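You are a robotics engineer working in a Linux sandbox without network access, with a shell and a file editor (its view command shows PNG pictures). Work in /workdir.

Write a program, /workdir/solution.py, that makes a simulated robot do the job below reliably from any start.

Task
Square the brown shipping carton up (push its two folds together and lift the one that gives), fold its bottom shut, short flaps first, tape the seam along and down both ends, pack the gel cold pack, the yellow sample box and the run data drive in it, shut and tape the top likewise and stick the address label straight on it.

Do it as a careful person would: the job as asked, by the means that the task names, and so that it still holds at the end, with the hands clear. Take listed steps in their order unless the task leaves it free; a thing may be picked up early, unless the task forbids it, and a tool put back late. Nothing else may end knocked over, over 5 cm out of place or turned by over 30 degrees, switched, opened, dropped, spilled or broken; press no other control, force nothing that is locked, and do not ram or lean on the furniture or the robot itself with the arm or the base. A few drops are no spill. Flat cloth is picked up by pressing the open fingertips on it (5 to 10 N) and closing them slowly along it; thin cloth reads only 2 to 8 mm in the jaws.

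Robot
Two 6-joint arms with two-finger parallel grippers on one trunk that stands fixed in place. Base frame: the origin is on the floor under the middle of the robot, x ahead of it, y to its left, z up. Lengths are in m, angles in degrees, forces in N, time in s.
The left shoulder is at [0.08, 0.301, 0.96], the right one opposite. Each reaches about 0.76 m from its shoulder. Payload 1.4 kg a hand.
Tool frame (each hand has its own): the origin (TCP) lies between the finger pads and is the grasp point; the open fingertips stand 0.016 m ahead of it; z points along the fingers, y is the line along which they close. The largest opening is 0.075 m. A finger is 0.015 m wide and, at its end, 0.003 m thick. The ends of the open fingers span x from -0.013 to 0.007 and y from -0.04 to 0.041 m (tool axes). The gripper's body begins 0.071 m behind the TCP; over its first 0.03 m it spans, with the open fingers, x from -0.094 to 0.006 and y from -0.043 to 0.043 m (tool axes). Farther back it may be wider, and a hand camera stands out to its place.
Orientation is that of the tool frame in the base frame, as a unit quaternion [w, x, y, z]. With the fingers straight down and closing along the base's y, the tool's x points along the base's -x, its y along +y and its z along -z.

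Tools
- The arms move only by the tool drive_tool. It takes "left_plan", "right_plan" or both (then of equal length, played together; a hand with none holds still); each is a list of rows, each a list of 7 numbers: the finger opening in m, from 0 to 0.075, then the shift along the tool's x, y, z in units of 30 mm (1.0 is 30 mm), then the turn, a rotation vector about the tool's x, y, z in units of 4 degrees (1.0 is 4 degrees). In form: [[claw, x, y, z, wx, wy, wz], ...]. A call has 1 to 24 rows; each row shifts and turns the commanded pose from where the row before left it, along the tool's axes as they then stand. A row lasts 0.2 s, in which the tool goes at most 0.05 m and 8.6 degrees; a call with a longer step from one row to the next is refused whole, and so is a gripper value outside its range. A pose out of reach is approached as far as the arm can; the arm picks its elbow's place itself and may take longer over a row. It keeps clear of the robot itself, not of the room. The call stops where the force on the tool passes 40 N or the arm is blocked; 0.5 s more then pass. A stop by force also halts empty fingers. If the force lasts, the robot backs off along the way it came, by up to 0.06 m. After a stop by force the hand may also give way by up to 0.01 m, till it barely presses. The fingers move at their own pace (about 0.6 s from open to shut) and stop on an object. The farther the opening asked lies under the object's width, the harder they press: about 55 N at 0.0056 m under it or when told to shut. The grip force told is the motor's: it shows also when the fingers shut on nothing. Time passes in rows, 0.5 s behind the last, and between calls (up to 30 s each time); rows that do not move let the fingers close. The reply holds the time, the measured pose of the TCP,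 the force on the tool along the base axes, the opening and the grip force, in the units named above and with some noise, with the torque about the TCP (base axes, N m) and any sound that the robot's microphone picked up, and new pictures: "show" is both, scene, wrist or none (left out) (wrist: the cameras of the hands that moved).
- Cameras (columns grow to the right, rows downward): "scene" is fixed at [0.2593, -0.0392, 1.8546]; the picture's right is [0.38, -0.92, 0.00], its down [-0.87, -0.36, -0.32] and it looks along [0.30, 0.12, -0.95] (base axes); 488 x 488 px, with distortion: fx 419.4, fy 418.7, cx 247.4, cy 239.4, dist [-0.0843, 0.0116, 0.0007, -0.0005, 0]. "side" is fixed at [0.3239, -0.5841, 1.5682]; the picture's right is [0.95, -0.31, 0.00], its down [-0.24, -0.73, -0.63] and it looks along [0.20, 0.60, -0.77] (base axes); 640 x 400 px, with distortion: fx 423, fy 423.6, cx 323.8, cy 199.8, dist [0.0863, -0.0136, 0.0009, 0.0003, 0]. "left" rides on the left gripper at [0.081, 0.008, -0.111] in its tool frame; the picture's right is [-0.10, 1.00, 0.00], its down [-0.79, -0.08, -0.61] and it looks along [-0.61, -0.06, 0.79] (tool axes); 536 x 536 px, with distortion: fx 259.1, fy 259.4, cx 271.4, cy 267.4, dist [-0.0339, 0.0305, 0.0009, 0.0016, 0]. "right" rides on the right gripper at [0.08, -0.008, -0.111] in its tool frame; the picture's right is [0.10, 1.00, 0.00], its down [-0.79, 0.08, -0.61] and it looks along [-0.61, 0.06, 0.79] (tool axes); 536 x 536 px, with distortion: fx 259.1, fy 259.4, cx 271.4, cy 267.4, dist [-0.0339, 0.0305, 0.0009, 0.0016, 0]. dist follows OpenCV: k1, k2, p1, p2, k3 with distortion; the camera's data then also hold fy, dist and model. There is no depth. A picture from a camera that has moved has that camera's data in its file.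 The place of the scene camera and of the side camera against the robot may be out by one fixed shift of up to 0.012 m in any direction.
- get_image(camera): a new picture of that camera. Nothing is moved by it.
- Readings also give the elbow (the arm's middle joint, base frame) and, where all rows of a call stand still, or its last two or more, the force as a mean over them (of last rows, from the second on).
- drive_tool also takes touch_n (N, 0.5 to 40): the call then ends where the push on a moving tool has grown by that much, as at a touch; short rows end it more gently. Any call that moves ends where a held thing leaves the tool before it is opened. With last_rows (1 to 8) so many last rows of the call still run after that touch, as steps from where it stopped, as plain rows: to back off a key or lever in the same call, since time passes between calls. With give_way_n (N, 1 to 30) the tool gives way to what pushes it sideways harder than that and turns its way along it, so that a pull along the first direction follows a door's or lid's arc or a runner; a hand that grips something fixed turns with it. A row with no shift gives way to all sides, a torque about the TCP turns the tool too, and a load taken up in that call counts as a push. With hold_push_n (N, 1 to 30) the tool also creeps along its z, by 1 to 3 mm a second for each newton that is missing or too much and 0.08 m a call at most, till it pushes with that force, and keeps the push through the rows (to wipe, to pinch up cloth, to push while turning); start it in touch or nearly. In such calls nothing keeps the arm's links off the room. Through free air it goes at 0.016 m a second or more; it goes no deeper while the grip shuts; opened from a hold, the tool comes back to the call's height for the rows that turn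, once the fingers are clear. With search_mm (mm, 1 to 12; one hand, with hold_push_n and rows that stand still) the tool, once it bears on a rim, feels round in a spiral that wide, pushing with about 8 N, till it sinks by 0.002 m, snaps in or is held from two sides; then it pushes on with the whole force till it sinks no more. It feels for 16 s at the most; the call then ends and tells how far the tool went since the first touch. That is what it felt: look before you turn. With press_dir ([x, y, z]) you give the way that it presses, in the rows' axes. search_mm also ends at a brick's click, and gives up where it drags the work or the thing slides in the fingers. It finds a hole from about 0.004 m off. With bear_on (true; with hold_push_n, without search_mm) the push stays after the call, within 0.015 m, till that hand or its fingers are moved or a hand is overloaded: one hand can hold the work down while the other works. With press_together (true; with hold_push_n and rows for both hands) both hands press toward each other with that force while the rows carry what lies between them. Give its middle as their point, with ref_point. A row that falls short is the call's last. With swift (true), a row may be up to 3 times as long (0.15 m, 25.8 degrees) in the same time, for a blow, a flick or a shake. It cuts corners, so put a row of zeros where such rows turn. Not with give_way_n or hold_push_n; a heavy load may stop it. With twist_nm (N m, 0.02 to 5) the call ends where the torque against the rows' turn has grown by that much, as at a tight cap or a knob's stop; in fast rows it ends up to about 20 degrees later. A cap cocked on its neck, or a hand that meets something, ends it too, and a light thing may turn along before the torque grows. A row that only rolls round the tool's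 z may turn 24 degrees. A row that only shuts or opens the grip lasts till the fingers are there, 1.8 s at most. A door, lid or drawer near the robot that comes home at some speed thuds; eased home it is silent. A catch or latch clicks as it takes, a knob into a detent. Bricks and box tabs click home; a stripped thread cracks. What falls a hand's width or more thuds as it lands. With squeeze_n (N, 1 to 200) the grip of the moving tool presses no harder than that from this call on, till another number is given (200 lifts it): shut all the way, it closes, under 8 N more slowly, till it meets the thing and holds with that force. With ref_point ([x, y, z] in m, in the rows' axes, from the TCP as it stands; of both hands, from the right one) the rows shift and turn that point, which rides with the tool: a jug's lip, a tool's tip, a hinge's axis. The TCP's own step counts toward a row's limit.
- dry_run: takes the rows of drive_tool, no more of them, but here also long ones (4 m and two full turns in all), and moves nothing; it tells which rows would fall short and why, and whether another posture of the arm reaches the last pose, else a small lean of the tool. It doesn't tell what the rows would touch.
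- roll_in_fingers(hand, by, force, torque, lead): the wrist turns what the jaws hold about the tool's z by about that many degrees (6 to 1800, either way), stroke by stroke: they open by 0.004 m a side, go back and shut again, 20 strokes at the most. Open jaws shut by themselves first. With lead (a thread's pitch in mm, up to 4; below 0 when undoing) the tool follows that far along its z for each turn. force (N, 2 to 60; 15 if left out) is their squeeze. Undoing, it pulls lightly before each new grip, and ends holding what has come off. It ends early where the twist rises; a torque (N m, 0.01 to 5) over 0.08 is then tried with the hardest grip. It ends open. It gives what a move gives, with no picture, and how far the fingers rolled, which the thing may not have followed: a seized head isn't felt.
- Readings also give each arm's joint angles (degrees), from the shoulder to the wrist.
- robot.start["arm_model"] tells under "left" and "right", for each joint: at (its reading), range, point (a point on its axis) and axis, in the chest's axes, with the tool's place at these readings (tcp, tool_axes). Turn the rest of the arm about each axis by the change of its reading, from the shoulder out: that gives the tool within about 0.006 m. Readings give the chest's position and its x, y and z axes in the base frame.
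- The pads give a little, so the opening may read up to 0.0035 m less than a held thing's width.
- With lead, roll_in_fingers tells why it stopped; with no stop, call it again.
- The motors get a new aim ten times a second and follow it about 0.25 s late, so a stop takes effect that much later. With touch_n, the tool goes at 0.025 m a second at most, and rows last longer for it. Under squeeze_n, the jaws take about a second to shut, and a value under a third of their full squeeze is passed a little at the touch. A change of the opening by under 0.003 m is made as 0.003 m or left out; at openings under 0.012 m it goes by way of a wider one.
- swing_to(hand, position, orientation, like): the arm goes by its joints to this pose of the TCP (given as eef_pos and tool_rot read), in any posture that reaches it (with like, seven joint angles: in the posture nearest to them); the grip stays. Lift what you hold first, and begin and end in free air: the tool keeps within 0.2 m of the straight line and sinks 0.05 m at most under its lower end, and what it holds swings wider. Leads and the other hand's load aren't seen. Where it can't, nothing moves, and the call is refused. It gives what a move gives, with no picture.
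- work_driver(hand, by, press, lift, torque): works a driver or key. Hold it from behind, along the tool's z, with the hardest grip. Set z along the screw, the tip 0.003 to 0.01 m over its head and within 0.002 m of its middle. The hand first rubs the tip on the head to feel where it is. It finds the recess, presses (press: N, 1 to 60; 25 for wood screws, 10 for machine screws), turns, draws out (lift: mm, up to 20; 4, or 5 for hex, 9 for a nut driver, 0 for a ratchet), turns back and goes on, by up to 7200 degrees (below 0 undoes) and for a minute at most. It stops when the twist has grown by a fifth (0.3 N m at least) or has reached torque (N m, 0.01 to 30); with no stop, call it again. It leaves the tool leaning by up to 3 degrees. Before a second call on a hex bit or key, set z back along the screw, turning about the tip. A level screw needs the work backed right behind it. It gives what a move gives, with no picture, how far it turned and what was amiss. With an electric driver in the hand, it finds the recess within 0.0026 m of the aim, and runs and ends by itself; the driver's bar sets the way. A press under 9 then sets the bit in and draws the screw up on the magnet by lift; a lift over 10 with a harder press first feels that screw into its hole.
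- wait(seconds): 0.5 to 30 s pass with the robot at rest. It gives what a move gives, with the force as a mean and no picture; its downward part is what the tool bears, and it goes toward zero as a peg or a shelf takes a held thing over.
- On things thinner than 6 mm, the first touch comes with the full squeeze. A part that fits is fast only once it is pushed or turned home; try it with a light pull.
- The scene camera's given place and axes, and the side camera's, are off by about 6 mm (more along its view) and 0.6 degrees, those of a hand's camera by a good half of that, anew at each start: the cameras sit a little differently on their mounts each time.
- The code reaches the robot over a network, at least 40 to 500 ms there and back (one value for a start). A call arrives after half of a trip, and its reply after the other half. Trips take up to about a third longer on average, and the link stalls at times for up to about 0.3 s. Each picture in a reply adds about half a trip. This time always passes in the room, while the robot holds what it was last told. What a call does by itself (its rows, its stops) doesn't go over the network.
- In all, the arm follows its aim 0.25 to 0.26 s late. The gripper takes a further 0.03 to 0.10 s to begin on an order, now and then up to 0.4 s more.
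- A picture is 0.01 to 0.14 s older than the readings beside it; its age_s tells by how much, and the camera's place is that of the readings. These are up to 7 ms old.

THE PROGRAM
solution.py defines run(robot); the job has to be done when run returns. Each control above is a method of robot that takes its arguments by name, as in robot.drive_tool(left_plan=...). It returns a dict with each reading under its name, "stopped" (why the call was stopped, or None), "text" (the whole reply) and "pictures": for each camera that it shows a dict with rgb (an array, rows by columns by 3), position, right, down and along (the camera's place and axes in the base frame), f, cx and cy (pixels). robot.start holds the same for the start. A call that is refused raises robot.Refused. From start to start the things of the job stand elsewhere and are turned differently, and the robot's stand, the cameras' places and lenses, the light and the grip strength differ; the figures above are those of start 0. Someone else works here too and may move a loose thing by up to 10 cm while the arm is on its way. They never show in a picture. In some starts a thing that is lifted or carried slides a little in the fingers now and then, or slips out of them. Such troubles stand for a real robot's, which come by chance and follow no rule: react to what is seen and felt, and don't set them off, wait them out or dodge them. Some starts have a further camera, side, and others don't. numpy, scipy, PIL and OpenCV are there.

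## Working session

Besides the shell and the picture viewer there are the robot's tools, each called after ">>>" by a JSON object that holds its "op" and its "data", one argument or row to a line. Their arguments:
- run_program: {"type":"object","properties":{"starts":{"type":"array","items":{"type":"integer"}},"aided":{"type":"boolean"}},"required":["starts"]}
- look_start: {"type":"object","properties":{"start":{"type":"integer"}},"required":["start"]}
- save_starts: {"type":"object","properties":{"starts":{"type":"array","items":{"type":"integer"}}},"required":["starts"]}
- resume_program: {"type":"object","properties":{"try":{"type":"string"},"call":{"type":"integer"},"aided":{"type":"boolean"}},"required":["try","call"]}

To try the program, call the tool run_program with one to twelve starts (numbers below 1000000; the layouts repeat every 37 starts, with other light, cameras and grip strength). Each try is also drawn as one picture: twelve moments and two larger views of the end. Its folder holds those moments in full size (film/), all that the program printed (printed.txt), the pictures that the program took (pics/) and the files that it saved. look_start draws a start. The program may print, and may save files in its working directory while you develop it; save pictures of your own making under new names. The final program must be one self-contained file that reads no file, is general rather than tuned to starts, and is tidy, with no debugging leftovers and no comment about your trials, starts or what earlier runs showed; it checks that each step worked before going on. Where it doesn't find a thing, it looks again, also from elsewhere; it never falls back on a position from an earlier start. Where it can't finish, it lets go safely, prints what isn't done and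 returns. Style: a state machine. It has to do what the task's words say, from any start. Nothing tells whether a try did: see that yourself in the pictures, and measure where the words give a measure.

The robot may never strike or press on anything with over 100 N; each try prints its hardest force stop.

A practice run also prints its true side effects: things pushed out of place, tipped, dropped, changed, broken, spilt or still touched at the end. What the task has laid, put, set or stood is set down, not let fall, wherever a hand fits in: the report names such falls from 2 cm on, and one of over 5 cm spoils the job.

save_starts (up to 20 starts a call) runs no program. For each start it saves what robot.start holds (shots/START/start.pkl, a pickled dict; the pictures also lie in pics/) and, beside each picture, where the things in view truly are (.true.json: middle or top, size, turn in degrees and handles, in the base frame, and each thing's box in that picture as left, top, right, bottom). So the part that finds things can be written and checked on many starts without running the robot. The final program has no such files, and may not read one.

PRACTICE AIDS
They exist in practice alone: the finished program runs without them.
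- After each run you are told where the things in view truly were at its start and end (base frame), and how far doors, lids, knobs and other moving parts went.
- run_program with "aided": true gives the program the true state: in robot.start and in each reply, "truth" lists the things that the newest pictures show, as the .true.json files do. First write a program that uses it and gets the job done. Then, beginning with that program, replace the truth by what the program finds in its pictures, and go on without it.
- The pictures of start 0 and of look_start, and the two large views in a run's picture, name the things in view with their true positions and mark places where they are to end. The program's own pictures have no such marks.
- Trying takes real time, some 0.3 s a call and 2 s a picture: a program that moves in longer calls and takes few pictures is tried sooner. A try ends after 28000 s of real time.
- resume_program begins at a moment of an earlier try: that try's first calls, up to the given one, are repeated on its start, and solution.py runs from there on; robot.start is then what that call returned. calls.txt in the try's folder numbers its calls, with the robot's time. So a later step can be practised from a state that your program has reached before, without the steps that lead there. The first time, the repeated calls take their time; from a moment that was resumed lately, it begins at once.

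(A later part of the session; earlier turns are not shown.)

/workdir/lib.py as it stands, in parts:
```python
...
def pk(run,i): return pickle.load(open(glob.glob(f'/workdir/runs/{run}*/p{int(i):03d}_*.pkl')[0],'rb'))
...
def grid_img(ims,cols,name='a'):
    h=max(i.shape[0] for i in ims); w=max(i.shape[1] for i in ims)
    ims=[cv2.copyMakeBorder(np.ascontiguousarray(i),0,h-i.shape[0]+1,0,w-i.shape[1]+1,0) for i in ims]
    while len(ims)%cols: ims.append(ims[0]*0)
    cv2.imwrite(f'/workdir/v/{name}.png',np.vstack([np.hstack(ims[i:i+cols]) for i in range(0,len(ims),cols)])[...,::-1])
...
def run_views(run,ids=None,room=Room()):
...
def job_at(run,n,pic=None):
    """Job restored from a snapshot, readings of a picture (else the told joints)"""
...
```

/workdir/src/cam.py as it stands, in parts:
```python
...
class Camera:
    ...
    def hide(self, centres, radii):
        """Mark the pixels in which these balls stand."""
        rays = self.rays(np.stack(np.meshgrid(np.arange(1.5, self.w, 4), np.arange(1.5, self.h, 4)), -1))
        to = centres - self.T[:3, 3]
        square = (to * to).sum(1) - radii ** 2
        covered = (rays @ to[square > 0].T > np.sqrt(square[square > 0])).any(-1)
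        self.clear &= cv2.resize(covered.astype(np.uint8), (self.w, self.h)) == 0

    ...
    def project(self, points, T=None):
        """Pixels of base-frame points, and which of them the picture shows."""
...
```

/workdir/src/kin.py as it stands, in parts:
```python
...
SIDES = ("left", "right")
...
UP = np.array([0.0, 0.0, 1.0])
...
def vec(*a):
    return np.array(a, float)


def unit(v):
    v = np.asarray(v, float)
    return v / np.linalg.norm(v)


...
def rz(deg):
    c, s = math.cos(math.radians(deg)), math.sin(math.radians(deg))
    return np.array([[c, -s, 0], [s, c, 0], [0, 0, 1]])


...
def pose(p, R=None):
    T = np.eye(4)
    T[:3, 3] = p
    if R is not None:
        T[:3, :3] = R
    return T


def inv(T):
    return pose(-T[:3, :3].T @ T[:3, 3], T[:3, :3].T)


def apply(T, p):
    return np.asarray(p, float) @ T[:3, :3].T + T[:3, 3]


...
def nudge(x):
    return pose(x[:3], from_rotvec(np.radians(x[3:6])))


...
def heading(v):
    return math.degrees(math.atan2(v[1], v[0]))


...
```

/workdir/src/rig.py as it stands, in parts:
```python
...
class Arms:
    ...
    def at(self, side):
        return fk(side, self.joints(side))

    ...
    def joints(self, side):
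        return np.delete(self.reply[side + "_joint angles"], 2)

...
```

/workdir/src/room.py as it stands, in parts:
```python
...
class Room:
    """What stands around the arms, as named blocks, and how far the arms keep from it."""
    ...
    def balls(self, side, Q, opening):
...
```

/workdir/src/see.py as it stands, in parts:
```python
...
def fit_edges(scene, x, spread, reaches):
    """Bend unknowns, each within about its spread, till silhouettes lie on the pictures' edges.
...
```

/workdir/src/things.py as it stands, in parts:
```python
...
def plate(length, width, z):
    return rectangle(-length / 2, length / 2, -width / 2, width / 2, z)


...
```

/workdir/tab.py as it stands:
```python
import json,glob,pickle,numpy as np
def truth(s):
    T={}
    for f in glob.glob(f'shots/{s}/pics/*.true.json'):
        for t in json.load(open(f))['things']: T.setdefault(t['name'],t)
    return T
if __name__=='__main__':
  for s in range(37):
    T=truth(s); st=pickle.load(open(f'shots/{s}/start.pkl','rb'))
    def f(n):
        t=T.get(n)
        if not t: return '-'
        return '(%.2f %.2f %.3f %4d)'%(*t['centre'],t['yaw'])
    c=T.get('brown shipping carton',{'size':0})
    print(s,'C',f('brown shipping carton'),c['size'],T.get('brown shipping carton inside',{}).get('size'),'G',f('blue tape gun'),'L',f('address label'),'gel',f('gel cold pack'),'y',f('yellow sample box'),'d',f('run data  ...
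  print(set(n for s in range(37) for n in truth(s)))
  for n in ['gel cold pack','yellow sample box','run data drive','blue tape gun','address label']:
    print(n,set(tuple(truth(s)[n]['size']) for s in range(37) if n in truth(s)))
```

View /workdir/v/a.png

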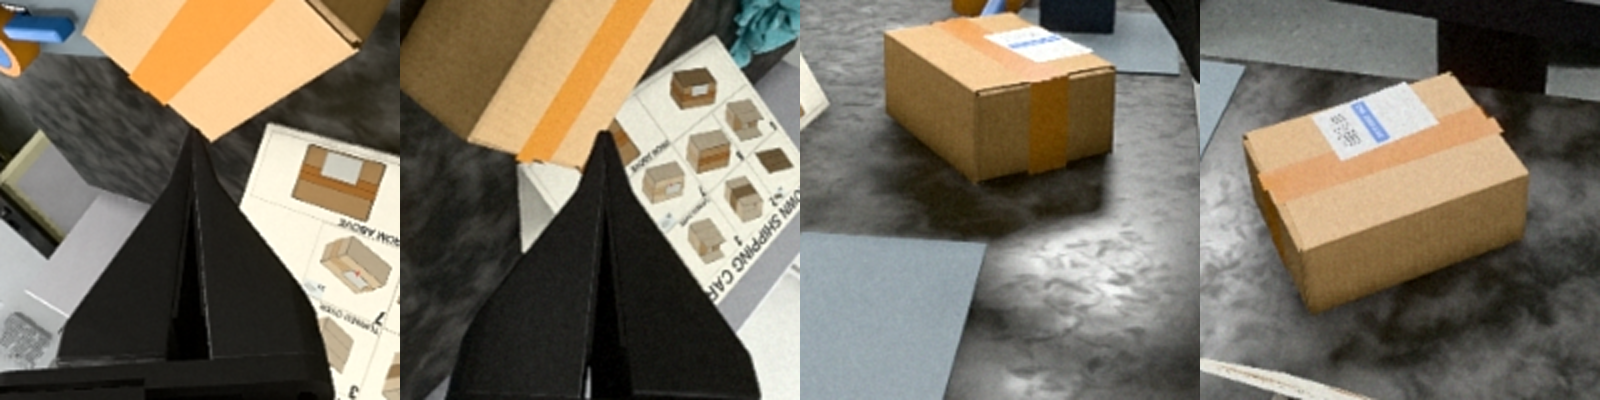

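```bash
cd /workdir && cat src/cam.py src/carton.py src/eyes.py lib.py
```

```text
# Each colour as ramps over hue, saturation and value: none, full from, full to, none.
ANY_HUE = (-2, -1, 361, 362)
COLOURS = {
    "card": ((19, 25, 44, 50), (0.19, 0.28, 2, 3), (0.08, 0.18, 2, 3)),
    "lit card": ((21, 27, 45, 52), (0.17, 0.26, 0.56, 0.66), (0.35, 0.62, 2, 3)),
    "orange": ((17, 24, 42, 48), (0.42, 0.6, 2, 3), (0.15, 0.3, 2, 3)),
    "yellow": ((37, 44, 64, 72), (0.18, 0.42, 2, 3), (0.15, 0.3, 2, 3)),
    "blue": ((192, 203, 228, 240), (0.22, 0.42, 2, 3), (0.1, 0.2, 2, 3)),
    "white": (ANY_HUE, (-1, 0, 0.18, 0.3), (0.45, 0.8, 2, 3)),
    "paper": (ANY_HUE, (-1, 0, 0.22, 0.32), (0.3, 0.6, 2, 3)),
    "grey": (ANY_HUE, (-1, 0, 0.24, 0.34), (0.14, 0.28, 0.74, 0.9)),
    "dark": (ANY_HUE, (-1, 0, 0.25, 0.4), (-1, 0, 0.25, 0.8)),
    "plain": (ANY_HUE, (-1, 0, 0.2, 0.3), (-1, 0, 2, 3)),
}


def likeness(rgb, colour):
    """How much each pixel looks like a named colour, from 0 to 1."""
    hue, saturation, value = cv2.split(cv2.cvtColor(rgb.astype(np.float32) / 255, cv2.COLOR_RGB2HSV))
    channels = hue, saturation * 1.5 * value / (value + 0.47), value
    return np.prod([np.interp(c, ramp, (0, 1, 1, 0)) for c, ramp in zip(channels, COLOURS[colour])], 0)


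class Camera:
    """A picture with its lens and its place in the base frame."""

    def __init__(self, pic, name=None, joints=None):
        self.name, self.joints, self.rgb = name, joints, np.asarray(pic["rgb"])
        self.h, self.w = self.rgb.shape[:2]
        u, _, vt = np.linalg.svd(np.column_stack([pic["right"], pic["down"], pic["along"]]).astype(float))
        self.T = self.given = pose(np.asarray(pic["position"], float), u @ vt)
        self.K = np.array([[pic["f"], 0, pic["cx"]], [0, pic.get("fy", pic["f"]), pic["cy"]], [0, 0, 1.0]])
        self.dist = np.asarray(pic.get("dist", np.zeros(5)), float)
        self.clear = np.ones((self.h, self.w), bool)
        self.maps = {}

    def place(self, mount, faults=None):
        """Where the camera truly is, by its seat on its mount and, on a hand, by the faults of the arm."""
        T = self.given @ nudge(mount)
        return fk(self.name, self.joints, faults) @ inv(fk(self.name, self.joints, AS_READ)) @ T if self.name in SIDES else T

    def hide(self, centres, radii):
        """Mark the pixels in which these balls stand."""
        rays = self.rays(np.stack(np.meshgrid(np.arange(1.5, self.w, 4), np.arange(1.5, self.h, 4)), -1))
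        to = centres - self.T[:3, 3]
        square = (to * to).sum(1) - radii ** 2
        covered = (rays @ to[square > 0].T > np.sqrt(square[square > 0])).any(-1)
        self.clear &= cv2.resize(covered.astype(np.uint8), (self.w, self.h)) == 0

    def like(self, colour):
        if colour not in self.maps:
            self.maps[colour] = cv2.GaussianBlur(likeness(self.rgb, colour), (0, 0), 0.8)
        return self.maps[colour]

    def index(self, uv):
        return np.clip(uv[..., 1] + 0.5, 0, self.h - 1).astype(int), np.clip(uv[..., 0] + 0.5, 0, self.w - 1).astype(int)

    def project(self, points, T=None):
        """Pixels of base-frame points, and which of them the picture shows."""
        p = apply(inv(self.T if T is None else T), points)
        z = np.maximum(p[..., 2], 1e-4)
        x, y = np.clip(p[..., 0] / z, -3, 3), np.clip(p[..., 1] / z, -3, 3)
        k1, k2, p1, p2, k3 = self.dist
        r2 = x * x + y * y
        gain = 1 + r2 * (k1 + r2 * (k2 + r2 * k3))
        u = self.K[0, 0] * (x * gain + 2 * p1 * x * y + p2 * (r2 + 2 * x * x)) + self.K[0, 2]
        v = self.K[1, 1] * (y * gain + p1 * (r2 + 2 * y * y) + 2 * p2 * x * y) + self.K[1, 2]
        widest = 1.5 * (self.w ** 2 + self.h ** 2) / (2 * self.K[0, 0]) ** 2
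        inside = (p[..., 2] > 0.01) & (r2 < widest) & (u >= 0) & (v >= 0) & (u <= self.w - 1) & (v <= self.h - 1)
        uv = np.clip(np.stack([u, v], -1), -3000, 3000)
        return uv, inside & self.clear[self.index(uv)]

    def rays(self, pixels):
        pixels = np.asarray(pixels, float)
        n = cv2.undistortPoints(pixels.reshape(-1, 1, 2), self.K, self.dist).reshape(pixels.shape)
        d = np.insert(n, 2, 1, axis=-1) @ self.T[:3, :3].T
        return d / np.linalg.norm(d, axis=-1, keepdims=True)

    def cover(self, polygons, T=None):
        """Which pixels these convex polygons fill."""
        mask = np.zeros((self.h, self.w), np.uint8)
        for corners in self.project(polygons, T)[0]:
            cv2.fillConvexPoly(mask, np.round(corners * 8).astype(np.int32), 1, shift=3)
        return mask > 0


FLAP, TOP, END = 0.085, 0.0525, 0.124
SHORT, LONG = {"left": 1, "right": 3}, {"left": 0, "right": 2}


def hinge(k):
    """Frame of an upper flap's crease (x outward, z up): k counts the walls round, the even ones being long."""
    return pose((0, 0, 0), rz(90 * k)) @ pose((0.122, 0, 0.047) if k % 2 else (0.087, 0, 0.0505))


def on_wall(k, height, along=0.0):
    """A point on the outside of a wall of the standing carton, and the wall's normal."""
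    H = hinge(k)
    return apply(H, (0.002, along, height - H[2, 3])), H[:3, 0]


def on_flap(k, angle, radius):
    F = hinge(k) @ pose((0, 0, 0), ry(-angle))
    return apply(F, (0.002, 0, radius)), F[:3, 0]


class Carton(namedtuple("Carton", "spot angles")):
    """The carton in one of its shapes: where it is (x, y, heading) and the angles of its creases."""

    HEIGHT = 0.0

    @property
    def frame(self):
        return moved(on_table(self.spot), self.HEIGHT * UP)

    def blocks(self, frame=None):
        frame = self.frame if frame is None else frame
        return [(frame @ T, size) for T, size in self.sheets()]

    def polygons(self, inset=0.0):
        corners = np.array([(1, -1, -1), (1, 1, -1), (1, 1, 1), (1, -1, 1)])
        return np.array([apply(T, corners * (np.array(size) / 2 - inset)) for T, size in self.blocks()])

    def touch(self, point, normal, turn=np.eye(3)):
        return Touch(apply(self.frame, point), self.frame[:3, :3] @ normal, self.blocks(), turn)


class Tube(Carton):
    """Lying on its front wall, under whose middle the frame is; its one angle is 0 when flat and 90 when square."""

    def sheets(self):
        lean = 0.172 * vec(0, -cos(self.angles[0]), sin(self.angles[0]))
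        ring = vec(0, 0, 0.002) + np.outer((-1, 1, 1, -1), (0, 0.121, 0)) + np.outer((0, 0, 1, 1), lean)
        return [(pose((a + b) / 2, axes(b - a, np.cross(b - a, (1, 0, 0)))), (0.004, 0.27, np.linalg.norm(b - a)))
                for a, b in zip(ring, np.roll(ring, -1, 0))]


class Upright(Carton):
    """Standing on its shut bottom. The frame is amid the walls, y along the seam; the angles are the upper flaps'."""

    HEIGHT, LEGS = 0.0525, 0.0

    def sheets(self):
        sheets = []
        for k, angle in enumerate(self.angles):
            width, height = 0.176 if k % 2 else 0.246, 0.101 + self.LEGS
            sheets.append((hinge(k) @ pose((0, 0, -height / 2)), (0.004, width, height)))
            sheets.append((hinge(k) @ pose(ry(-angle) @ UP * FLAP / 2, ry(-angle)), (0.004, width - 0.01, FLAP)))
        return sheets


class Inverted(Upright):
    """Standing bottom up on its open top flaps."""

    HEIGHT, LEGS = 0.1355, FLAP


def card_marks(carton):
    return [("card", around(carton._replace(spot=np.zeros(3)).polygons(0.008), 3) - TABLE * UP)]


def shows_tape(views, carton):
    """Whether a stripe of deeper orange than the card runs along the seam on the top of the shut carton."""
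    points = apply(carton.frame, np.array([[(x, y, TOP) for y in np.linspace(-0.1, 0.1, 21)] for x in (-0.04, -0.012, 0.012, 0.04)]))
    for view in views:
        uv, seen = view.project(points)
        depth = (np.log(view.rgb[view.index(uv)] + 10.0) @ (1, 0, -1))[:, seen.all(0)]
        if depth.shape[1] > 7 and (np.minimum(depth[1] - depth[0], depth[2] - depth[3]) > 0.1).mean() > 0.75:
            return True
    return False


def find_carton(views, guess, span=None):
    """A guess at the carton fitted to the pictures, and the share of its outline that they bear out."""
    def shaped(x):
        return guess._replace(spot=x[:3], angles=x[3:])

    def scene(x):
        polygons = shaped(x).polygons()
        return [(view, view.T, "card", polygons) for view in views]

    start = guess.spot if span is None else search(views, card_marks(guess), guess.spot, span, (0.025, 12))[0]
    x, _, share = fit_edges(scene, np.r_[start, guess.angles], [0.02, 0.02, 8] + [8] * len(guess.angles), (28, 16, 9, 5, 4))
    return shaped(x), share


def base_per_zero(side):
    """The arms read true with their fingers straight down, so errors of the joints' zeros come with one of the base."""
    places = [(vec(0.06, 0.3 * SIGN[side], z) + rz(a) @ vec(r, 0, 0), aim(a, 0))
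              for a in (-40, 0, 40) for r in (0.25, 0.35, 0.45) for z in (0.78, 0.92)]
    Q = ik_rows(side, np.array([pose(p, R) for p, R in places]), AS_READ)[0]
    tips = np.array([arm_points(side, Q, 1e-4 * row)[4][:, :3, 3].ravel() for row in np.eye(13, 12)])
    J = (tips[:12] - tips[12]).T
    return -np.linalg.lstsq(J[:, :6], J[:, 6:], rcond=None)[0]


class Eyes:
    """Takes pictures, each with the true place of its camera and with the arms masked out."""

    def __init__(self, arms):
        self.arms, start = arms, arms.robot.start
        self.fixed = [name for name in start["pictures"] if name not in SIDES]
        self.mount = {name: np.zeros(6) for name in [*self.fixed, *SIDES]}

    def look(self, *names):
        arms, views = self.arms, []
        for name in names:
            joints = arms.joints(name) if name in SIDES else None
            view = Camera(arms.call("get_image", camera=name)["pictures"][name], name, joints)
            view.T = view.place(self.mount[name])
            for side in SIDES:
                centres, radii = arms.balls(side)
                view.hide(centres[0], radii + (0.001 if side == name else 0.006))
            views.append(view)
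        return views

    def overview(self, *hands):
        return self.look(*self.fixed, *hands)

    def viewpoints(self, side, point, distances, other):
        """Tool poses from which a hand's camera looks down on a point, and the ways in which it looks."""
        ways = ATTITUDES @ vec(-sin(19), 0, cos(19))
        R, ways = ATTITUDES[ways[:, 2] < -0.3], ways[ways[:, 2] < -0.3]
        T = poses(point - ways * np.resize(distances, len(R))[:, None] - R @ hand_balls(0)[-2, :3], R)
        good = rate(self.arms.room, side, [T], 0.075, others=[other], touch=()) > 0.95
        return T[good], ways[good]

    def lookout(self, side, point, distance, swerve, dip, other):
        """A tool pose that shows a point from the arm's own side, or from so many degrees round it."""
        wanted = rz(heading(point - vec(0.06, 0.3 * SIGN[side], 0)) + swerve) @ vec(cos(dip), 0, -sin(dip))
        for share in (1, 0.85, 0.7):
            T, ways = self.viewpoints(side, point, share * distance, other)
            if len(T):
                return T[np.argmax(ways @ wanted - np.abs(ik_rows(side, T)[0][:, 5]) / 600)]
        return self.arms.at(side)

    def tour(self, side, point, count):
        """Pictures of a point from postures that differ as much as may be."""
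        T, ways = self.viewpoints(side, point, np.linspace(0.32, 0.42, 7), self.arms.balls(other_side(side)))
        T = T[ways[:, 2] < -0.6]
        Q = ik_rows(side, np.concatenate([self.arms.at(side)[None], T]))[0] * vec(1.5, 1.5, 1, 1, 1, 0.6)
        chosen, views, last = [0], [], 0
        for _ in range(count):
            chosen.append(np.linalg.norm(Q[:, None] - Q[chosen], axis=2).min(1).argmax())
        for _ in range(count):
            chosen.remove(last)
            last = min(chosen, key=lambda i: np.abs(Q[i] - Q[last]).max())
            self.arms.go({side: T[last - 1]})
            views += self.look(side)
        return views

    def calibrate(self, views, carton):
        """Learn the faults of the arms and the seats of all cameras from pictures of the flat carton."""
        names, (colour, panels), coupling = list(self.mount), THINGS["flat carton"].parts[0], both(base_per_zero)
        spread = [0.015, 0.015, 1.5] + [0.002, 0.002, 0.002, 0.3, 0.3, 0.2, 0.5, 0.8, 0.6, 2.5, 1.5, 1.5] * 2
        for name in names:
            spread += [0.003, 0.003, 0.006, 0.35, 0.35, 0.35] if name in SIDES else [0.008, 0.008, 0.012, 0.5, 0.5, 0.5]

        def unpack(x):
            faults = {side: v + np.r_[coupling[side] @ v[6:], np.zeros(6)] for side, v in zip(SIDES, x[3:27].reshape(2, 12))}
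            return faults, dict(zip(names, x[27:].reshape(-1, 6)))

        def scene(x):
            (faults, mount), polygons = unpack(x), apply(on_table(x), panels)
            return [(view, view.place(mount[view.name], faults.get(view.name)), colour, polygons) for view in views]

        x, _, share = fit_edges(scene, np.r_[spot(carton), np.zeros(len(spread) - 3)], spread, (45, 30, 16, 8, 4, 4))
        if share > 0.78:
            faults, self.mount = unpack(x)
            FAULTS.update(faults)
            for view in views:
                view.T = view.place(self.mount[view.name])
        self.last = x, share; log('calibration', share, x[:3], *FAULTS.values()) #D
        return share > 0.78
import os
def log(*a): pass
for f in open('/workdir/src/order').read().split(): exec(compile(open('/workdir/src/'+f).read(),f,'exec'))
import pickle,glob,json
np.set_printoptions(precision=3,suppress=True,linewidth=200)
def pk(run,i): return pickle.load(open(glob.glob(f'/workdir/runs/{run}*/p{int(i):03d}_*.pkl')[0],'rb'))
from tab import truth
def start(s): return pickle.load(open(f'/workdir/shots/{s}/start.pkl','rb'))
def grid_img(ims,cols,name='a'):
    h=max(i.shape[0] for i in ims); w=max(i.shape[1] for i in ims)
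    ims=[cv2.copyMakeBorder(np.ascontiguousarray(i),0,h-i.shape[0]+1,0,w-i.shape[1]+1,0) for i in ims]
    while len(ims)%cols: ims.append(ims[0]*0)
    cv2.imwrite(f'/workdir/v/{name}.png',np.vstack([np.hstack(ims[i:i+cols]) for i in range(0,len(ims),cols)])[...,::-1])
def tag(im,t): im=np.ascontiguousarray(im); cv2.putText(im,str(t),(3,14),0,.5,(255,255,0),1); return im
def cam(run,i):
    d=pk(run,i); f=glob.glob(f'/workdir/runs/{run}*/p{int(i):03d}_*.png')[0]; d['rgb']=cv2.imread(f)[...,::-1].copy(); return Camera(d),d
def cuboid(T,size):
    P=apply(T,np.array([(x,y,z) for x in(-.5,.5) for y in(-.5,.5) for z in(-.5,.5)])*size)
    return [(P[i],P[j]) for i in range(8) for j in range(i) if bin(i^j).count('1')==1]
def draw(im,c,segs,col=(255,0,0),k=1,T=None):
    for a,b in segs:
        uv,ok=c.project(np.linspace(a,b,8),T)
        for i in range(7):
            if ok[i] and ok[i+1]: cv2.line(im,tuple((((uv[i]+.5)*k-.5)*16).astype(int)),tuple((((uv[i+1]+.5)*k-.5)*16).astype(int)),col,1,cv2.LINE_AA,4)
    return im
def flat_frame(T):
    g=lambda n:T.get('brown shipping carton '+n,T.get(n))
    c=np.array(T['brown shipping carton']['centre']); w=g('back wall')
    yaw=heading(c-w['pivot'])-90 if w else T['brown shipping carton']['yaw']+90
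    return pose(vec(*c[:2],0.74),rz(yaw))
def gun_frame(T):
    t=T['blue tape gun']; return pose(t['handles'][0], rz(heading(np.array(t['centre']) - t['handles'][0]) - 10.5))
def sample(c,P,image=None):
    uv,seen=c.project(P); uv=uv.astype(np.float32); return cv2.remap(c.rgb if image is None else image,uv[...,0],uv[...,1],cv2.INTER_LINEAR),seen
def start_views(s,names=('scene','side'),room=Room()):
    st=start(s); V=[]
    for n in names:
        c=Camera(st['pictures'][n],n)
        for k in SIDES:
            b=room.balls(k,ik(k,read_pose(st,k),AS_READ)[0],.075); c.hide(b[0][0],b[1]+.004)
        V.append(c)
    return V
def polys(im,c,P,col=(255,0,0),k=1,T=None): return draw(im,c,[(p[i-1],p[i]) for p in P for i in range(len(p))],col,k,T)
def true_spot(T,n):
    if n=='flat carton': return spot(flat_frame(T)) if 'brown shipping carton' in T else None
    if n=='tape gun': return spot(gun_frame(T)) if 'blue tape gun' in T else None
    if n in T: return vec(*T[n]['centre'][:2],T[n]['yaw']+90*(n=='address label'))
def run_views(run,ids=None,room=Room()):
    V=[]
    for f in sorted(glob.glob(f'/workdir/runs/{run}/p[0-9]*.pkl') or glob.glob(f'/workdir/runs/{run}_*/p[0-9]*.pkl')):
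        i=int(f.split('/')[-1][1:4]); n=f.split('_')[-1][:-4]
        if ids is not None and i not in ids: continue
        d=pickle.load(open(f,'rb')); d['rgb']=cv2.imread(f[:-3]+'png')[...,::-1].copy(); q=both(lambda k:ik(k,read_pose(d['r'],k),AS_READ)[0])
        c=Camera(d,n,q.get(n)); c.i=i; c.d=d
        if 'faults' in d: FAULTS.update(d['faults']); c.T=c.place(d['mount'][n]); room.load=d['load']
        for k in SIDES: b=room.balls(k,q[k],d['r'][k+'_grip_width']); c.hide(b[0][0],b[1]+(.001 if k==n else .006))
        V.append(c)
    return V
def bare_eyes(names=('scene','side')):
    e=Eyes.__new__(Eyes); e.fixed=list(names); e.mount={n:np.zeros(6) for n in (*names,*SIDES)}; FAULTS.update(both(lambda k:np.zeros(12))); return e
def tri(V,px):
    A=np.zeros((3,3)); b=np.zeros(3)
    for v,p in zip(V,px): d=v.rays(vec(*p)); M=np.eye(3)-np.outer(d,d); A+=M; b+=M@v.T[:3,3]
    return np.linalg.solve(A,b)
def why(room,side,T,op=0,other=None,skip=(),touch=('carton','table')):
    q,m=ik(side,T); c,r=room.balls(side,q,op); N=['tip']*2+['fin']*2+['fb']*4+['body']*4+['motor','cam','brk']+['load']*len(room.load[side])+['m5','wrist','pitch','elbow','fore','fore','fore','up','up','up','sh']; o=[]
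    for n in room.blocks:
        if n.startswith(skip): continue
        R=Room(); R.blocks={n:room.blocks[n]}; g=(R.distance(c[0])-r)[:-1]
        if n.startswith(touch): g[:4]=1
        o.append((round(float(g.min()),3),n,N[g.argmin()]))
    o.append((round(float(apart((c[:,:-10],r[:-10]),(c[:,-3:],r[-3:]+.02))[0]),3),'own'))
    if other is not None: o.append((round(float(apart(shy((c,r)),shy(other))[0]),3),'other'))
    return q.round(),round(m),sorted(o)[:2]
def job_at(run,n,pic=None):
    """Job restored from a snapshot, readings of a picture (else the told joints)"""
    class R: start=start(0)
    job=Job(R); d,f,_=pickle.load(open(sorted(glob.glob(f'/workdir/runs/{run}*/s{n:04d}_*.pk'),key=os.path.getmtime)[-1],'rb')); FAULTS.update(f)
    P=dict(job=job,bench=job.bench,arms=job.arms,room=job.bench.room,eyes=job.bench.eyes,**{k:v for k,v in vars(job).items() if k in('gun','packer','labeller','taper')})
    for m,o in P.items():
        for k,v in d.get(m,{}).items(): setattr(o,k,globals()[v[1]](*v[2]) if isinstance(v,tuple) and len(v)==3 and isinstance(v[0],str) else v)
    a=job.arms; a.reply=pk(run,pic)['r'] if pic else {**a.reply,**{k+'_joint angles':np.insert(a.told[k],2,0) for k in SIDES},**{k+'_grip_width':a.claw[k] for k in SIDES}}
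    return job
import re
def sees(run):
    """(last picture id, carton, share, truth text) of the last fit for each look"""
    o={}
    for l in open(glob.glob(f'/workdir/runs/{run}*/log.txt')[0]):
        m=re.match(r'SEE p(\d+) (\w+) (\[.*?\]) (\[.*?\]) ([\d.]+) \|(.*)',l)
        if m: o[int(m[1])]=(int(m[1]),globals()[m[2]](np.array(eval(m[3])),eval(m[4])),float(m[5]),m[6])
    return list(o.values())
```

```bash
cd /workdir && cat > /tmp/t.py <<'E'
from lib import *
for i in (279,281,283,285,290,292): print(pk('076',i)['T']['address label'])
V=run_views('076',[286,287,288,289,290])
t=pk('076',290)['T']['address label']
ims=[]
for v in V[:3]:
    uv,_=v.project(vec(*t['centre'])); u,w=uv.astype(int); h=60 if v.name!='right' else 90
    im=v.rgb.copy(); im[~v.clear]=im[~v.clear]*0.7+(40,0,0)
    ims.append(cv2.resize(im[max(w-h,0):w+h,max(u-h,0):u+h],(400,400),interpolation=cv2.INTER_CUBIC))
grid_img(ims,3)
E
./p /tmp/t.py
```

```text
{'name': 'address label', 'centre': [0.398, -0.475, 0.823], 'size': [0.076, 0.114, 0.0], 'yaw': -83.0, 'tilt': 5, 'foot_top_z': [0.818, 0.828]}
{'name': 'address label', 'centre': [0.401, -0.472, 0.825], 'size': [0.076, 0.114, 0.0], 'yaw': -78.0, 'tilt': 12, 'foot_top_z': [0.811, 0.838]}
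{'name': 'address label', 'centre': [0.4, -0.471, 0.85], 'size': [0.076, 0.114, 0.0], 'yaw': -79.0, 'tilt': 33, 'foot_top_z': [0.813, 0.887]}
{'name': 'address label', 'centre': [0.395, -0.467, 0.895], 'size': [0.076, 0.114, 0.0], 'yaw': -80.0, 'tilt': 52, 'foot_top_z': [0.842, 0.949]}
{'name': 'address label', 'centre': [0.412, -0.047, 0.917], 'size': [0.076, 0.114, 0.0], 'yaw': 43.0, 'tilt': 53, 'foot_top_z': [0.863, 0.971]}
{'name': 'address label', 'centre': [0.413, -0.036, 0.845], 'size': [0.076, 0.114, 0.0], 'yaw': 45.0, 'tilt': 0, 'foot_top_z': [0.844, 0.845]}
```

View /workdir/v/a.png

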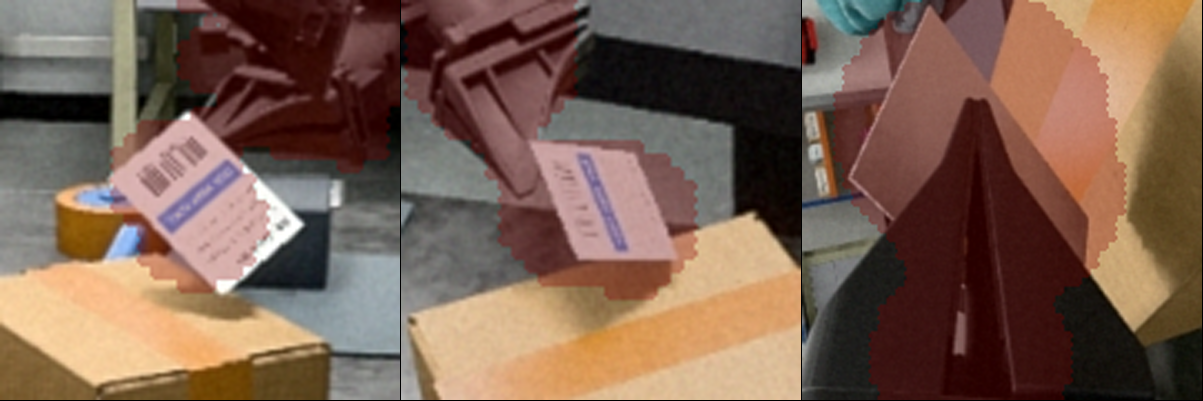

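```bash
cd /workdir && grep -n "^def \|^[A-Z_]* =" src/kin.py | head -50; grep -n -A4 "^def nudge" src/kin.py; cat > /tmp/t.py <<'E'
from lib import *
import lib
job=job_at('076',716,286)
pinch=inv(job.bench.held['right'][1]); print(pinch)
V=run_views('076',[286,287])
room=Room()
for v in V:
    v.clear[:]=True
    for k in SIDES:
        b=room.balls(k,job.arms.joints(k),0); v.hide(b[0][0],b[1]+.006)
F=job.arms.at('right')@inv(pinch); corner=pose(pinch[:3,3])
def flat(x): return corner@pose(x[:3],rz(x[3]))@inv(corner)
def hang(x): return F@corner@pose(x[:3])@nudge(vec(0,0,0,x[4],x[5],0))@pose((0,0,0),rz(x[3]))@inv(corner)
for VV in (V,V[:1],V[1:]):
  for droop in (25,40,55):
    ax=unit(np.cross(pinch[:3,3],UP))*droop
    x,d,share=fit_edges(lambda x:[(v,v.T,'white',apply(hang(x),plate(.114,.076,0))) for v in VV],vec(0,0,0,0,*ax[:2]),(.005,.005,.005,8,15,15),(14,9,5,4,3))
    B=job.bench.carton.frame
    print(len(VV),droop,x,d,round(share,2),hang(x)[:3,3],(inv(B)@F@flat(x))[:3,3],heading((inv(B)@F@flat(x))[:3,0]))
E
./p /tmp/t.py
```

```text
8:SIDES = ("left", "right")
9:SIGN = {"left": 1.0, "right": -1.0}
10:UP = np.array([0.0, 0.0, 1.0])
11:Q_LOW = np.array([-148.0, -88.0, 2.0, -88.0, 2.0, -118.0])
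12:Q_HIGH = np.array([173.0, 118.0, 175.0, 88.0, 178.0, 118.0])
13:STIFFNESS = np.array([80.0, 80.0, 80.0, 10.0, 10.0, 10.0])
14:STICTION = np.array([0.22, 0.6, 0.5, 0.55, 0.3, 0.3])
15:TIP = np.array([0.0, 0.0, 0.016])
16:WRIST_TO_TCP = np.array([0.044, 0.0, 0.1663])
17:TABLE = 0.74
20:FAULTS = {side: np.zeros(12) for side in SIDES}
21:AS_READ = np.zeros(12)
24:def vec(*a):
28:def unit(v):
33:def rot(axis, deg):
37:def rx(deg):
42:def ry(deg):
47:def rz(deg):
52:def rotvec(R):
56:def from_rotvec(v):
60:def angle_of(R):
64:def wrap(deg, period=360.0):
68:def pose(p, R=None):
76:def inv(T):
80:def apply(T, p):
84:def axes(z, x):
91:def moved(T, shift):
95:def nudge(x):
99:def tip_at(p, R):
104:def aim(yaw, pitch, roll=0.0):
109:def heading(v):
113:def sin(deg):
117:def cos(deg):
121:def blend(A, B, t):
126:def spins(axis, deg):
135:def footing(side, faults):
140:def arm_points(side, Q, faults=None):
156:def fk(side, q, faults=None):
160:def ik_rows(side, T, faults=None):
182:def ik(side, T, faults=None):
187:def jacobian(side, q):
95:def nudge(x):
96-    return pose(x[:3], from_rotvec(np.radians(x[3:6])))
97-
98-
99-def tip_at(p, R):
[[-0.966 -0.097  0.24  -0.047]
 [-0.259  0.362 -0.896  0.028]
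 [-0.    -0.927 -0.375  0.   ]
 [ 0.     0.     0.     1.   ]]
2 25 [ 0.005  0.004  0.003  8.543 27.647 33.222] [0.003 0.003 0.003 2.312 3.063 2.723] 0.78 [ 0.41  -0.057  0.91 ] [-0.057  0.009  0.154] 98.64442808965708
2 40 [ 0.005  0.004  0.003  8.655 27.803 33.792] [0.003 0.003 0.003 2.31  3.082 2.708] 0.78 [ 0.41  -0.057  0.911] [-0.057  0.009  0.154] 98.75601991801418
2 55 [-0.004  0.002  0.011 16.749 26.195 53.606] [0.004 0.003 0.002 3.021 5.033 2.664] 0.73 [ 0.416 -0.077  0.909] [-0.062  0.002  0.162] 106.8501154076336
1 25 [ 0.002  0.004  0.003  9.341 28.861 35.395] [0.005 0.004 0.004 3.69  5.684 4.938] 0.81 [ 0.411 -0.061  0.909] [-0.058  0.006  0.154] 99.4428213133569
1 40 [ 0.001  0.003  0.005  9.863 29.905 38.419] [0.005 0.003 0.003 3.811 6.218 5.198] 0.78 [ 0.412 -0.064  0.909] [-0.057  0.005  0.156] 99.96407886613211
1 55 [-0.     0.003  0.007 10.645 31.256 42.436] [0.004 0.003 0.003 3.973 6.909 5.463] 0.75 [ 0.414 -0.067  0.909] [-0.057  0.005  0.159] 100.74615728555251
1 25 [-0.001  0.004  0.004  5.862 24.281 29.063] [0.005 0.004 0.004 3.366 3.623 4.044] 0.72 [ 0.416 -0.058  0.916] [-0.054  0.002  0.155] 95.96329924676255
1 40 [ 0.     0.004  0.005  6.414 25.145 30.081] [0.005 0.004 0.004 3.337 3.596 3.993] 0.76 [ 0.415 -0.058  0.915] [-0.055  0.004  0.156] 96.51585073193654
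1 55 [-0.     0.001  0.001  2.492 26.145 52.995] [0.005 0.005 0.005 5.736 9.465 3.454] 0.25 [ 0.428 -0.069  0.897] [-0.048  0.001  0.152] 92.5931611477682
```

```bash
cd /workdir && cat src/rig.py src/touch.py
```

```text
class GiveUp(Exception):
    """The job can't be carried on."""


    """A step has to be begun anew."""


def read_pose(reply, side):
    w, x, y, z = reply[side + "_tool_rot"]
    return pose(reply[side + "_eef_pos"], Rotation.from_quat([x, y, z, w]).as_matrix())


def other_side(side):
    return SIDES[side == "left"]


def both(make):
    return {side: make(side) for side in SIDES}


def paces(A, B, step, turn):
    """In how many steps of at most this length and turn one pose is reached from the other."""
    D = inv(A) @ B
    return max(1, math.ceil(max(np.linalg.norm(D[:3, 3]) / step, angle_of(D[:3, :3]) / turn) - 1e-6))


class Arms:
    """Moves both arms through poses in the base frame, allowing for their softness and friction."""

    def __init__(self, robot, room):
        self.robot, self.room, self.reply = robot, room, robot.start
        self.told, self.sent = both(self.joints), both(lambda side: read_pose(self.reply, side))
        self.claw = both(lambda side: 0.075)
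        self.tip = both(lambda side: TIP)
        self.weight = both(lambda side: (0.0, TIP))
        self.lead = both(lambda side: np.zeros(6))
        self.trim = both(lambda side: np.zeros(6))
        self.unsure = set()
        self.heard = []

    def at(self, side):
        return fk(side, self.joints(side))

    def aimed(self, side):
        return fk(side, self.told[side])

    def force(self, side):
        return np.array(self.reply[side + "_wrist_force"], float)

    def width(self, side):
        return self.reply[side + "_grip_width"]

    def joints(self, side):
        return np.delete(self.reply[side + "_joint angles"], 2)

    def balls(self, side):
        return self.room.balls(side, self.joints(side), self.width(side))

    def point(self, side, T=None):
        """Where the working point of a hand is: the fingers' ends or the tip of what it holds."""
        return apply(self.at(side) if T is None else T, self.tip[side])

    def carry(self, side, balls=(), weight=0.0, middle=TIP, tip=TIP):
        """Note what a hand holds, in its tool frame."""
        self.room.load[side] = np.reshape(balls, (-1, 4))
        self.weight[side], self.tip[side] = (weight, middle), tip

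    def emptied(self, side):
        return self.weight[side][0] > 0 and self.width(side) < 0.012

    def call(self, name, **arguments):
        reply = getattr(self.robot, name)(**arguments)
        self.heard += [line for line in reply["text"].split("\n") if "heard" in line]
        if name != "get_image":
            self.reply = reply
        return reply

    def past_friction(self, side, q):
        """A command, led on by the dead band of each joint in the way that the joint turns."""
        band = STICTION * (1 + 0.12 * self.weight[side][0])
        self.lead[side] = np.clip(self.lead[side] + 2 * (q - self.told[side]), -band, band)
        self.told[side] = q
        return fk(side, np.clip(q + self.lead[side], Q_LOW + vec(0, 0, 24, 0, 0, 0), Q_HIGH), AS_READ)

    def row(self, side, T):
        step, self.sent[side] = inv(self.sent[side]) @ T, T
        return [float(v) for v in (self.claw[side], *(step[:3, 3] / 0.03), *(np.degrees(rotvec(step[:3, :3])) / 4))]

    def play(self, paths, **options):
        """One row for each set of joint angles. False if the arms were stopped or fell short."""
        rows = {side: [] for side in paths}
        for i in range(max(len(path) for path in paths.values())):
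            legs = {side: (self.sent[side], self.past_friction(side, path[min(i, len(path) - 1)]))
                    for side, path in paths.items()}
            count = max(paces(a, b, 0.0495, 8.5) for a, b in legs.values())
            for side, (a, b) in legs.items():
                rows[side] += [self.row(side, blend(a, b, (k + 1) / count)) for k in range(count)]
        for first in range(0, max(map(len, rows.values())), 24):
            reply = self.call("drive_tool", **{side + "_plan": rows[side][first:first + 24] for side in rows}, **options)
            short = reply["stopped"] or "out of reach" in reply["text"]
            if short:
                for side in paths:
                    self.told[side], self.sent[side] = self.joints(side), read_pose(reply, side)
                self.unsure.update(SIDES)
            if any(map(self.emptied, SIDES)):
                raise Again("a thing has slipped out of the fingers")
            if short:
                return False
        return True

    def braced(self, side, q, force=(0, 0, 0)):
        """What to tell the soft joints so that they stand at q with their load, the working point pushing with a force."""
        (weight, middle), T = self.weight[side], fk(side, q)
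        loads = [(np.asarray(force, float), self.point(side, T)), (weight * UP, apply(T, middle))]
        wrench = sum(np.r_[f, np.cross(p - T[:3, 3], f)] for f, p in loads)
        return q + self.trim[side] + np.degrees(jacobian(side, q).T @ wrench / STIFFNESS)

    def command(self, side, T, force=(0, 0, 0)):
        return fk(side, self.braced(side, ik(side, T)[0], force))

    def move(self, targets, step=0.02, turn=6.0, **options):
        """Straight through a pose or a list of poses for each hand, keeping pace; a pose may come with a force."""
        stages = {side: [self.command(side, *(t if isinstance(t, tuple) else (t,))) for t in (T if isinstance(T, list) else [T])]
                  for side, T in targets.items()}
        paths = {side: [self.aimed(side)] for side in stages}
        for i in range(max(len(poses) for poses in stages.values())):
            legs = {side: (paths[side][-1], poses[min(i, len(poses) - 1)]) for side, poses in stages.items()}
            count = max(paces(a, b, step, turn) for a, b in legs.values())
            for side, (a, b) in legs.items():
                paths[side] += [blend(a, b, (k + 1) / count) for k in range(count)]
        arrived = self.play({side: ik_rows(side, np.array(path[1:]))[0] for side, path in paths.items()}, **options)
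        if not arrived and any(words in self.reply["text"] for words in ("passed its limit", "was blocked")):
            raise Again("a hand met something hard")
        return arrived

    def left_over(self, targets):
        return {side: self.point(side, T) - self.point(side) for side, T in targets.items()}

    def settle(self, targets, within=0.003, tries=2):
        """In free air, bring the hands to these poses as the readings have them."""
        self.move(targets)
        for _ in range(tries):
            astray = {side: targets[side] for side, v in self.left_over(targets).items() if np.linalg.norm(v) > within}
            if not astray:
                break
            for side, T in astray.items():
                self.trim[side] += 0.8 * np.clip(ik(side, T)[0] - self.joints(side), -3, 3)
            self.move(astray)

    def spring(self, side):
        """The force with which the working point bears on things, judged by how far the joints lag."""
        q = self.joints(side)
        free = self.braced(side, q)
        give = np.array([self.braced(side, q, f) - free for f in np.eye(3)]) / STICTION
        return np.linalg.solve(give @ give.T + 0.005 * np.eye(3), give @ ((self.told[side] - free) / STICTION))

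    def softness(self, side, way):
        """How far the working point yields along a way for each newton."""
        q = self.joints(side)
        return np.radians(self.braced(side, q, way) - self.braced(side, q)) ** 2 @ STIFFNESS

    def push(self, targets, ways, least, most, step=0.012):
        """Toward a pose for each hand, its push along a way kept between two forces. Gives the way left to go."""
        stages = {}
        for side, T in targets.items():
            way = unit(ways[side])
            push, soft = np.clip(self.spring(side) @ way, least, most), self.softness(side, way)
            ahead = self.left_over(targets)[side] @ way
            stages[side] = moved(T, way * (np.clip(ahead, (least - push) * soft, (most - push) * soft) - ahead)), push * way
        self.move(stages, step)
        return {side: v @ unit(ways[side]) for side, v in self.left_over(targets).items()}

    def follow(self, targets, most):
        """To a pose for each hand, keeping up the force that it meets, to a limit. Gives the longest way left."""
        forces = {side: self.spring(side) for side in targets}
        self.move({side: (targets[side], f * min(1, most / (np.linalg.norm(f) + 1e-9))) for side, f in forces.items()}, 0.012)
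        return max(np.linalg.norm(v) for v in self.left_over(targets).values())

    def relax(self, *sides):
        self.move({side: self.at(side) for side in sides}, 0.012)

    def hold(self, seconds):
        self.call("wait", seconds=max(0.5, seconds))

    def grip(self, side, opening, **options):
        self.claw[side] = opening
        return self.play({side: [self.told[side]]}, **options)

    def anchor(self, side):
        """After a stop the commanded pose is known only roughly: set it afresh, in free air."""
        q = np.clip(ik(side, self.sent[side], AS_READ)[0], Q_LOW + 1, Q_HIGH - 1)
        T = fk(side, q, AS_READ)
        x, y, z, w = Rotation.from_matrix(T[:3, :3]).as_quat()
        try:
            self.call("swing_to", hand=side, position=T[:3, 3].tolist(), orientation=[w, x, y, z],
                      like=np.insert(q, 2, 0).tolist())
        except self.robot.Refused:
            return
        self.sent[side] = T
        self.unsure.discard(side)

    def route(self, side, goal, speed):
        start = np.clip(self.joints(side), Q_LOW, Q_HIGH)
        opening = max(self.claw[side], self.width(side))
        nodes = self.room.route(side, start, ik(side, goal)[0], opening, self.balls(other_side(side)))
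        if nodes is None:
            return None
        Q = np.vstack([np.linspace(a, b, int(np.abs(b - a).max() / 0.5) + 2) for a, b in zip(nodes, nodes[1:])])
        T = arm_points(side, Q)[4]
        turns = np.degrees(np.linalg.norm(rotvec(T[1:, :3, :3] @ T[:-1, :3, :3].transpose(0, 2, 1)), axis=1))
        effort = np.maximum.reduce([np.linalg.norm(np.diff(T[:, :3, 3], axis=0), axis=1) / 0.042, turns / 7.2,
                                    np.abs(np.diff(Q, axis=0)).max(1) / 10])
        gone = np.r_[0, np.cumsum(effort * (1 + 0.1 * self.weight[side][0]) / speed + 1e-9)]
        strides = np.minimum(1, 0.3 * np.arange(math.ceil(gone[-1] + 1.2), 0, -1))
        marks = gone[-1] * np.cumsum(strides) / strides.sum()
        return np.column_stack([np.interp(marks, gone, Q[:, j]) for j in range(6)])

    def go(self, targets, speed=1.0):
        """Through free air to a pose for each hand, round whatever is in the way."""
        targets, stops = dict(targets), 0
        while targets:
            routes = {side: self.route(side, T, speed) for side, T in targets.items()}
            routes = {side: Q for side, Q in routes.items() if Q is not None}
            if not routes:
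                raise GiveUp("there is no free way for the %s arm" % " or ".join(targets))
            if len(routes) == 2:
                count = max(len(Q) for Q in routes.values())
                left, right = (routes[side][np.minimum(np.arange(count), len(routes[side]) - 1)] for side in SIDES)
                moving = self.room.balls("right", right, self.claw["right"])
                if self.room.clearance("left", left, self.claw["left"], moving, skip=("",)).min() < 0.02 or stops:
                    del routes[SIDES[stops - 1]]
            for side in routes:
                self.trim[side] = np.zeros(6)
            arrived = self.play({side: [self.braced(side, q) for q in Q] for side, Q in routes.items()})
            if not arrived and any(paces(self.at(side), targets[side], 0.02, 6) > 1 for side in routes):
                stops, speed = stops + 1, speed * 0.6
                if stops == 3:
                    raise Again("an arm was stopped on its way")
                continue
            for side in routes:
                del targets[side]
                if side in self.unsure:
                    self.anchor(side)


TIP_CORNERS = np.array([(x, y, 0.016) for x in (-0.009, 0.006) for y in (-0.003, 0.003)])
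ATTITUDES = np.array([aim(yaw, pitch) @ rz(roll) for pitch in range(0, 101, 10)
                      for yaw in np.arange(-180, 180, 12 / max(sin(pitch), 1 / 30)) for roll in range(0, 360, 20)])


def poses(points, R):
    T = np.tile(np.eye(4), (len(R), 1, 1))
    T[:, :3, :3], T[:, :3, 3] = R, points
    return T


def touching(R, point, normal):
    """Tool poses, one for each orientation, that have the foremost corner of the shut fingers on a surface."""
    corners = TIP_CORNERS @ R.transpose(0, 2, 1)
    depth = -corners @ normal
    weight = np.exp((depth - depth.max(1, keepdims=True)) / 0.001)
    return poses(point - (corners * weight[..., None]).sum(1) / weight.sum(1, keepdims=True), R)


class Touch:
    """A place for the fingertips on a surface, with the carton's blocks then and how the hand has turned by then."""

    def __init__(self, point, normal, blocks=None, turn=np.eye(3)):
        self.point, self.normal, self.blocks, self.turn = point, unit(normal), blocks, turn

    def off(self, gap):
        return Touch(self.point + gap * self.normal, self.normal, self.blocks, self.turn)

    def poses(self, R):
        return touching(self.turn @ R, self.point, self.normal)

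    def pose(self, R):
        return self.poses(R[None])[0]

    def pressed(self, R, push, lift=0.0):
        return self.pose(R), lift * UP - push * self.normal


def rate(room, side, stacks, opening, blocks=None, others=None, touch=("carton",), skip=()):
    """For each candidate, how well the arm takes all of its poses: 1 with ample reach and room, below 0 not at all."""
    kept = room.blocks
    solved = [ik_rows(side, T) for T in stacks]
    value = np.min([margin for _, margin in solved], 0) / 15
    for i, (Q, _) in enumerate(solved):
        alive = value > min(0.0, value.max() - 0.3)
        if blocks and blocks[i]:
            room.swap("carton", blocks[i])
        gap = room.clearance(side, Q[alive], opening, others[i] if others else None, skip, touch)
        value[alive] = np.minimum(value[alive], gap / 0.02)
        value[~alive] -= 1
    room.blocks = kept
    return np.minimum(value, 1)


def anyhow(x, y, z):
    return z > -0.1


def to_the_last(x, y, z):
    """At the last touch the slanting backs of the fingers are still clear of the surface."""
    return (z > -0.1) & (z[-1] > np.maximum(-x[-1], 0) + 0.22)


def end_on(x, y, z):
    """The soft ends of the fingers bear: they take card along, but creep under a lasting load."""
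    return (z > 0.7) & (np.abs(y) < 0.2)


def cornered(x, y, z):
    """A hard corner of a finger bears: it has less friction, but doesn't creep."""
    return (np.abs(y) > 0.9 * z) & (np.abs(y) < 1.38 * z) & (np.abs(x) > 0.2)


def candidates(room, side, touches, now, manner, others=None):
    """The orientations in which the shut fingers best follow these touches, best first, with ratings and likings."""
    facing = np.array([-t.normal @ t.turn @ ATTITUDES for t in touches])
    usable = manner(*facing.transpose(2, 0, 1)).all(0)
    R, square = ATTITUDES[usable], facing[:, usable, 2].min(0)
    value = rate(room, side, [t.poses(R) for t in touches], 0.0, [t.blocks for t in touches], others, ("carton", "table"))
    liking = 0.6 * np.minimum(square, 0.7) + 0.05 * np.einsum("nij,ij->n", R, now)
    order = np.argsort(-value - liking)
    kept = np.r_[order[:16], order[16:80:4], order[80:272:12]]
    return R[kept], value[kept], liking[kept]


def attitudes(arms, touches, manner=anyhow):
    """An orientation for each hand, with the two arms clear of each other, and their rating."""
    R, value, liking = zip(*(candidates(arms.room, side, touches[side], arms.at(side)[:3, :3], manner) for side in SIDES))
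    value = np.minimum.outer(*value)
    for pair in zip(*(touches[side] for side in SIDES)):
        (a, a_radii), (b, b_radii) = (shy(arms.room.balls(side, ik_rows(side, touch.poses(some))[0], 0.0))
                                      for side, touch, some in zip(SIDES, pair, R))
        gaps = apart((np.repeat(a, len(b), 0), a_radii), (np.tile(b, (len(a), 1, 1)), b_radii))
        value = np.minimum(value, gaps.reshape(value.shape) / 0.02)
    i, j = np.unravel_index(np.argmax(1.5 * value + np.add.outer(*liking)), value.shape)
    return {"left": R[0][i], "right": R[1][j]}, value[i, j]


def best_spot(spots, limits, costs, rating, patience=45):
    """The spot whose rating less its cost is highest, and that rating. Ratings take time; each is capped by its limit."""
    bounds, rated = np.minimum(limits, 0.8), {}
    for _ in range(patience):
        i = np.argmax(bounds - costs)
        if i in rated:
            break
        value = rating(spots[i])
        rated[i] = min(value, limits[i])
        bounds = np.minimum(bounds, max(value, -1) + np.linalg.norm((spots - spots[i]) / (0.04, 0.03, 10), axis=1))
    i = max(rated, key=lambda i: min(rated[i], 0.8) - costs[i])
    return spots[i], rated[i]


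def grid(*ranges):
    return np.stack(np.meshgrid(*ranges), -1).reshape(-1, len(ranges)).astype(float)
```

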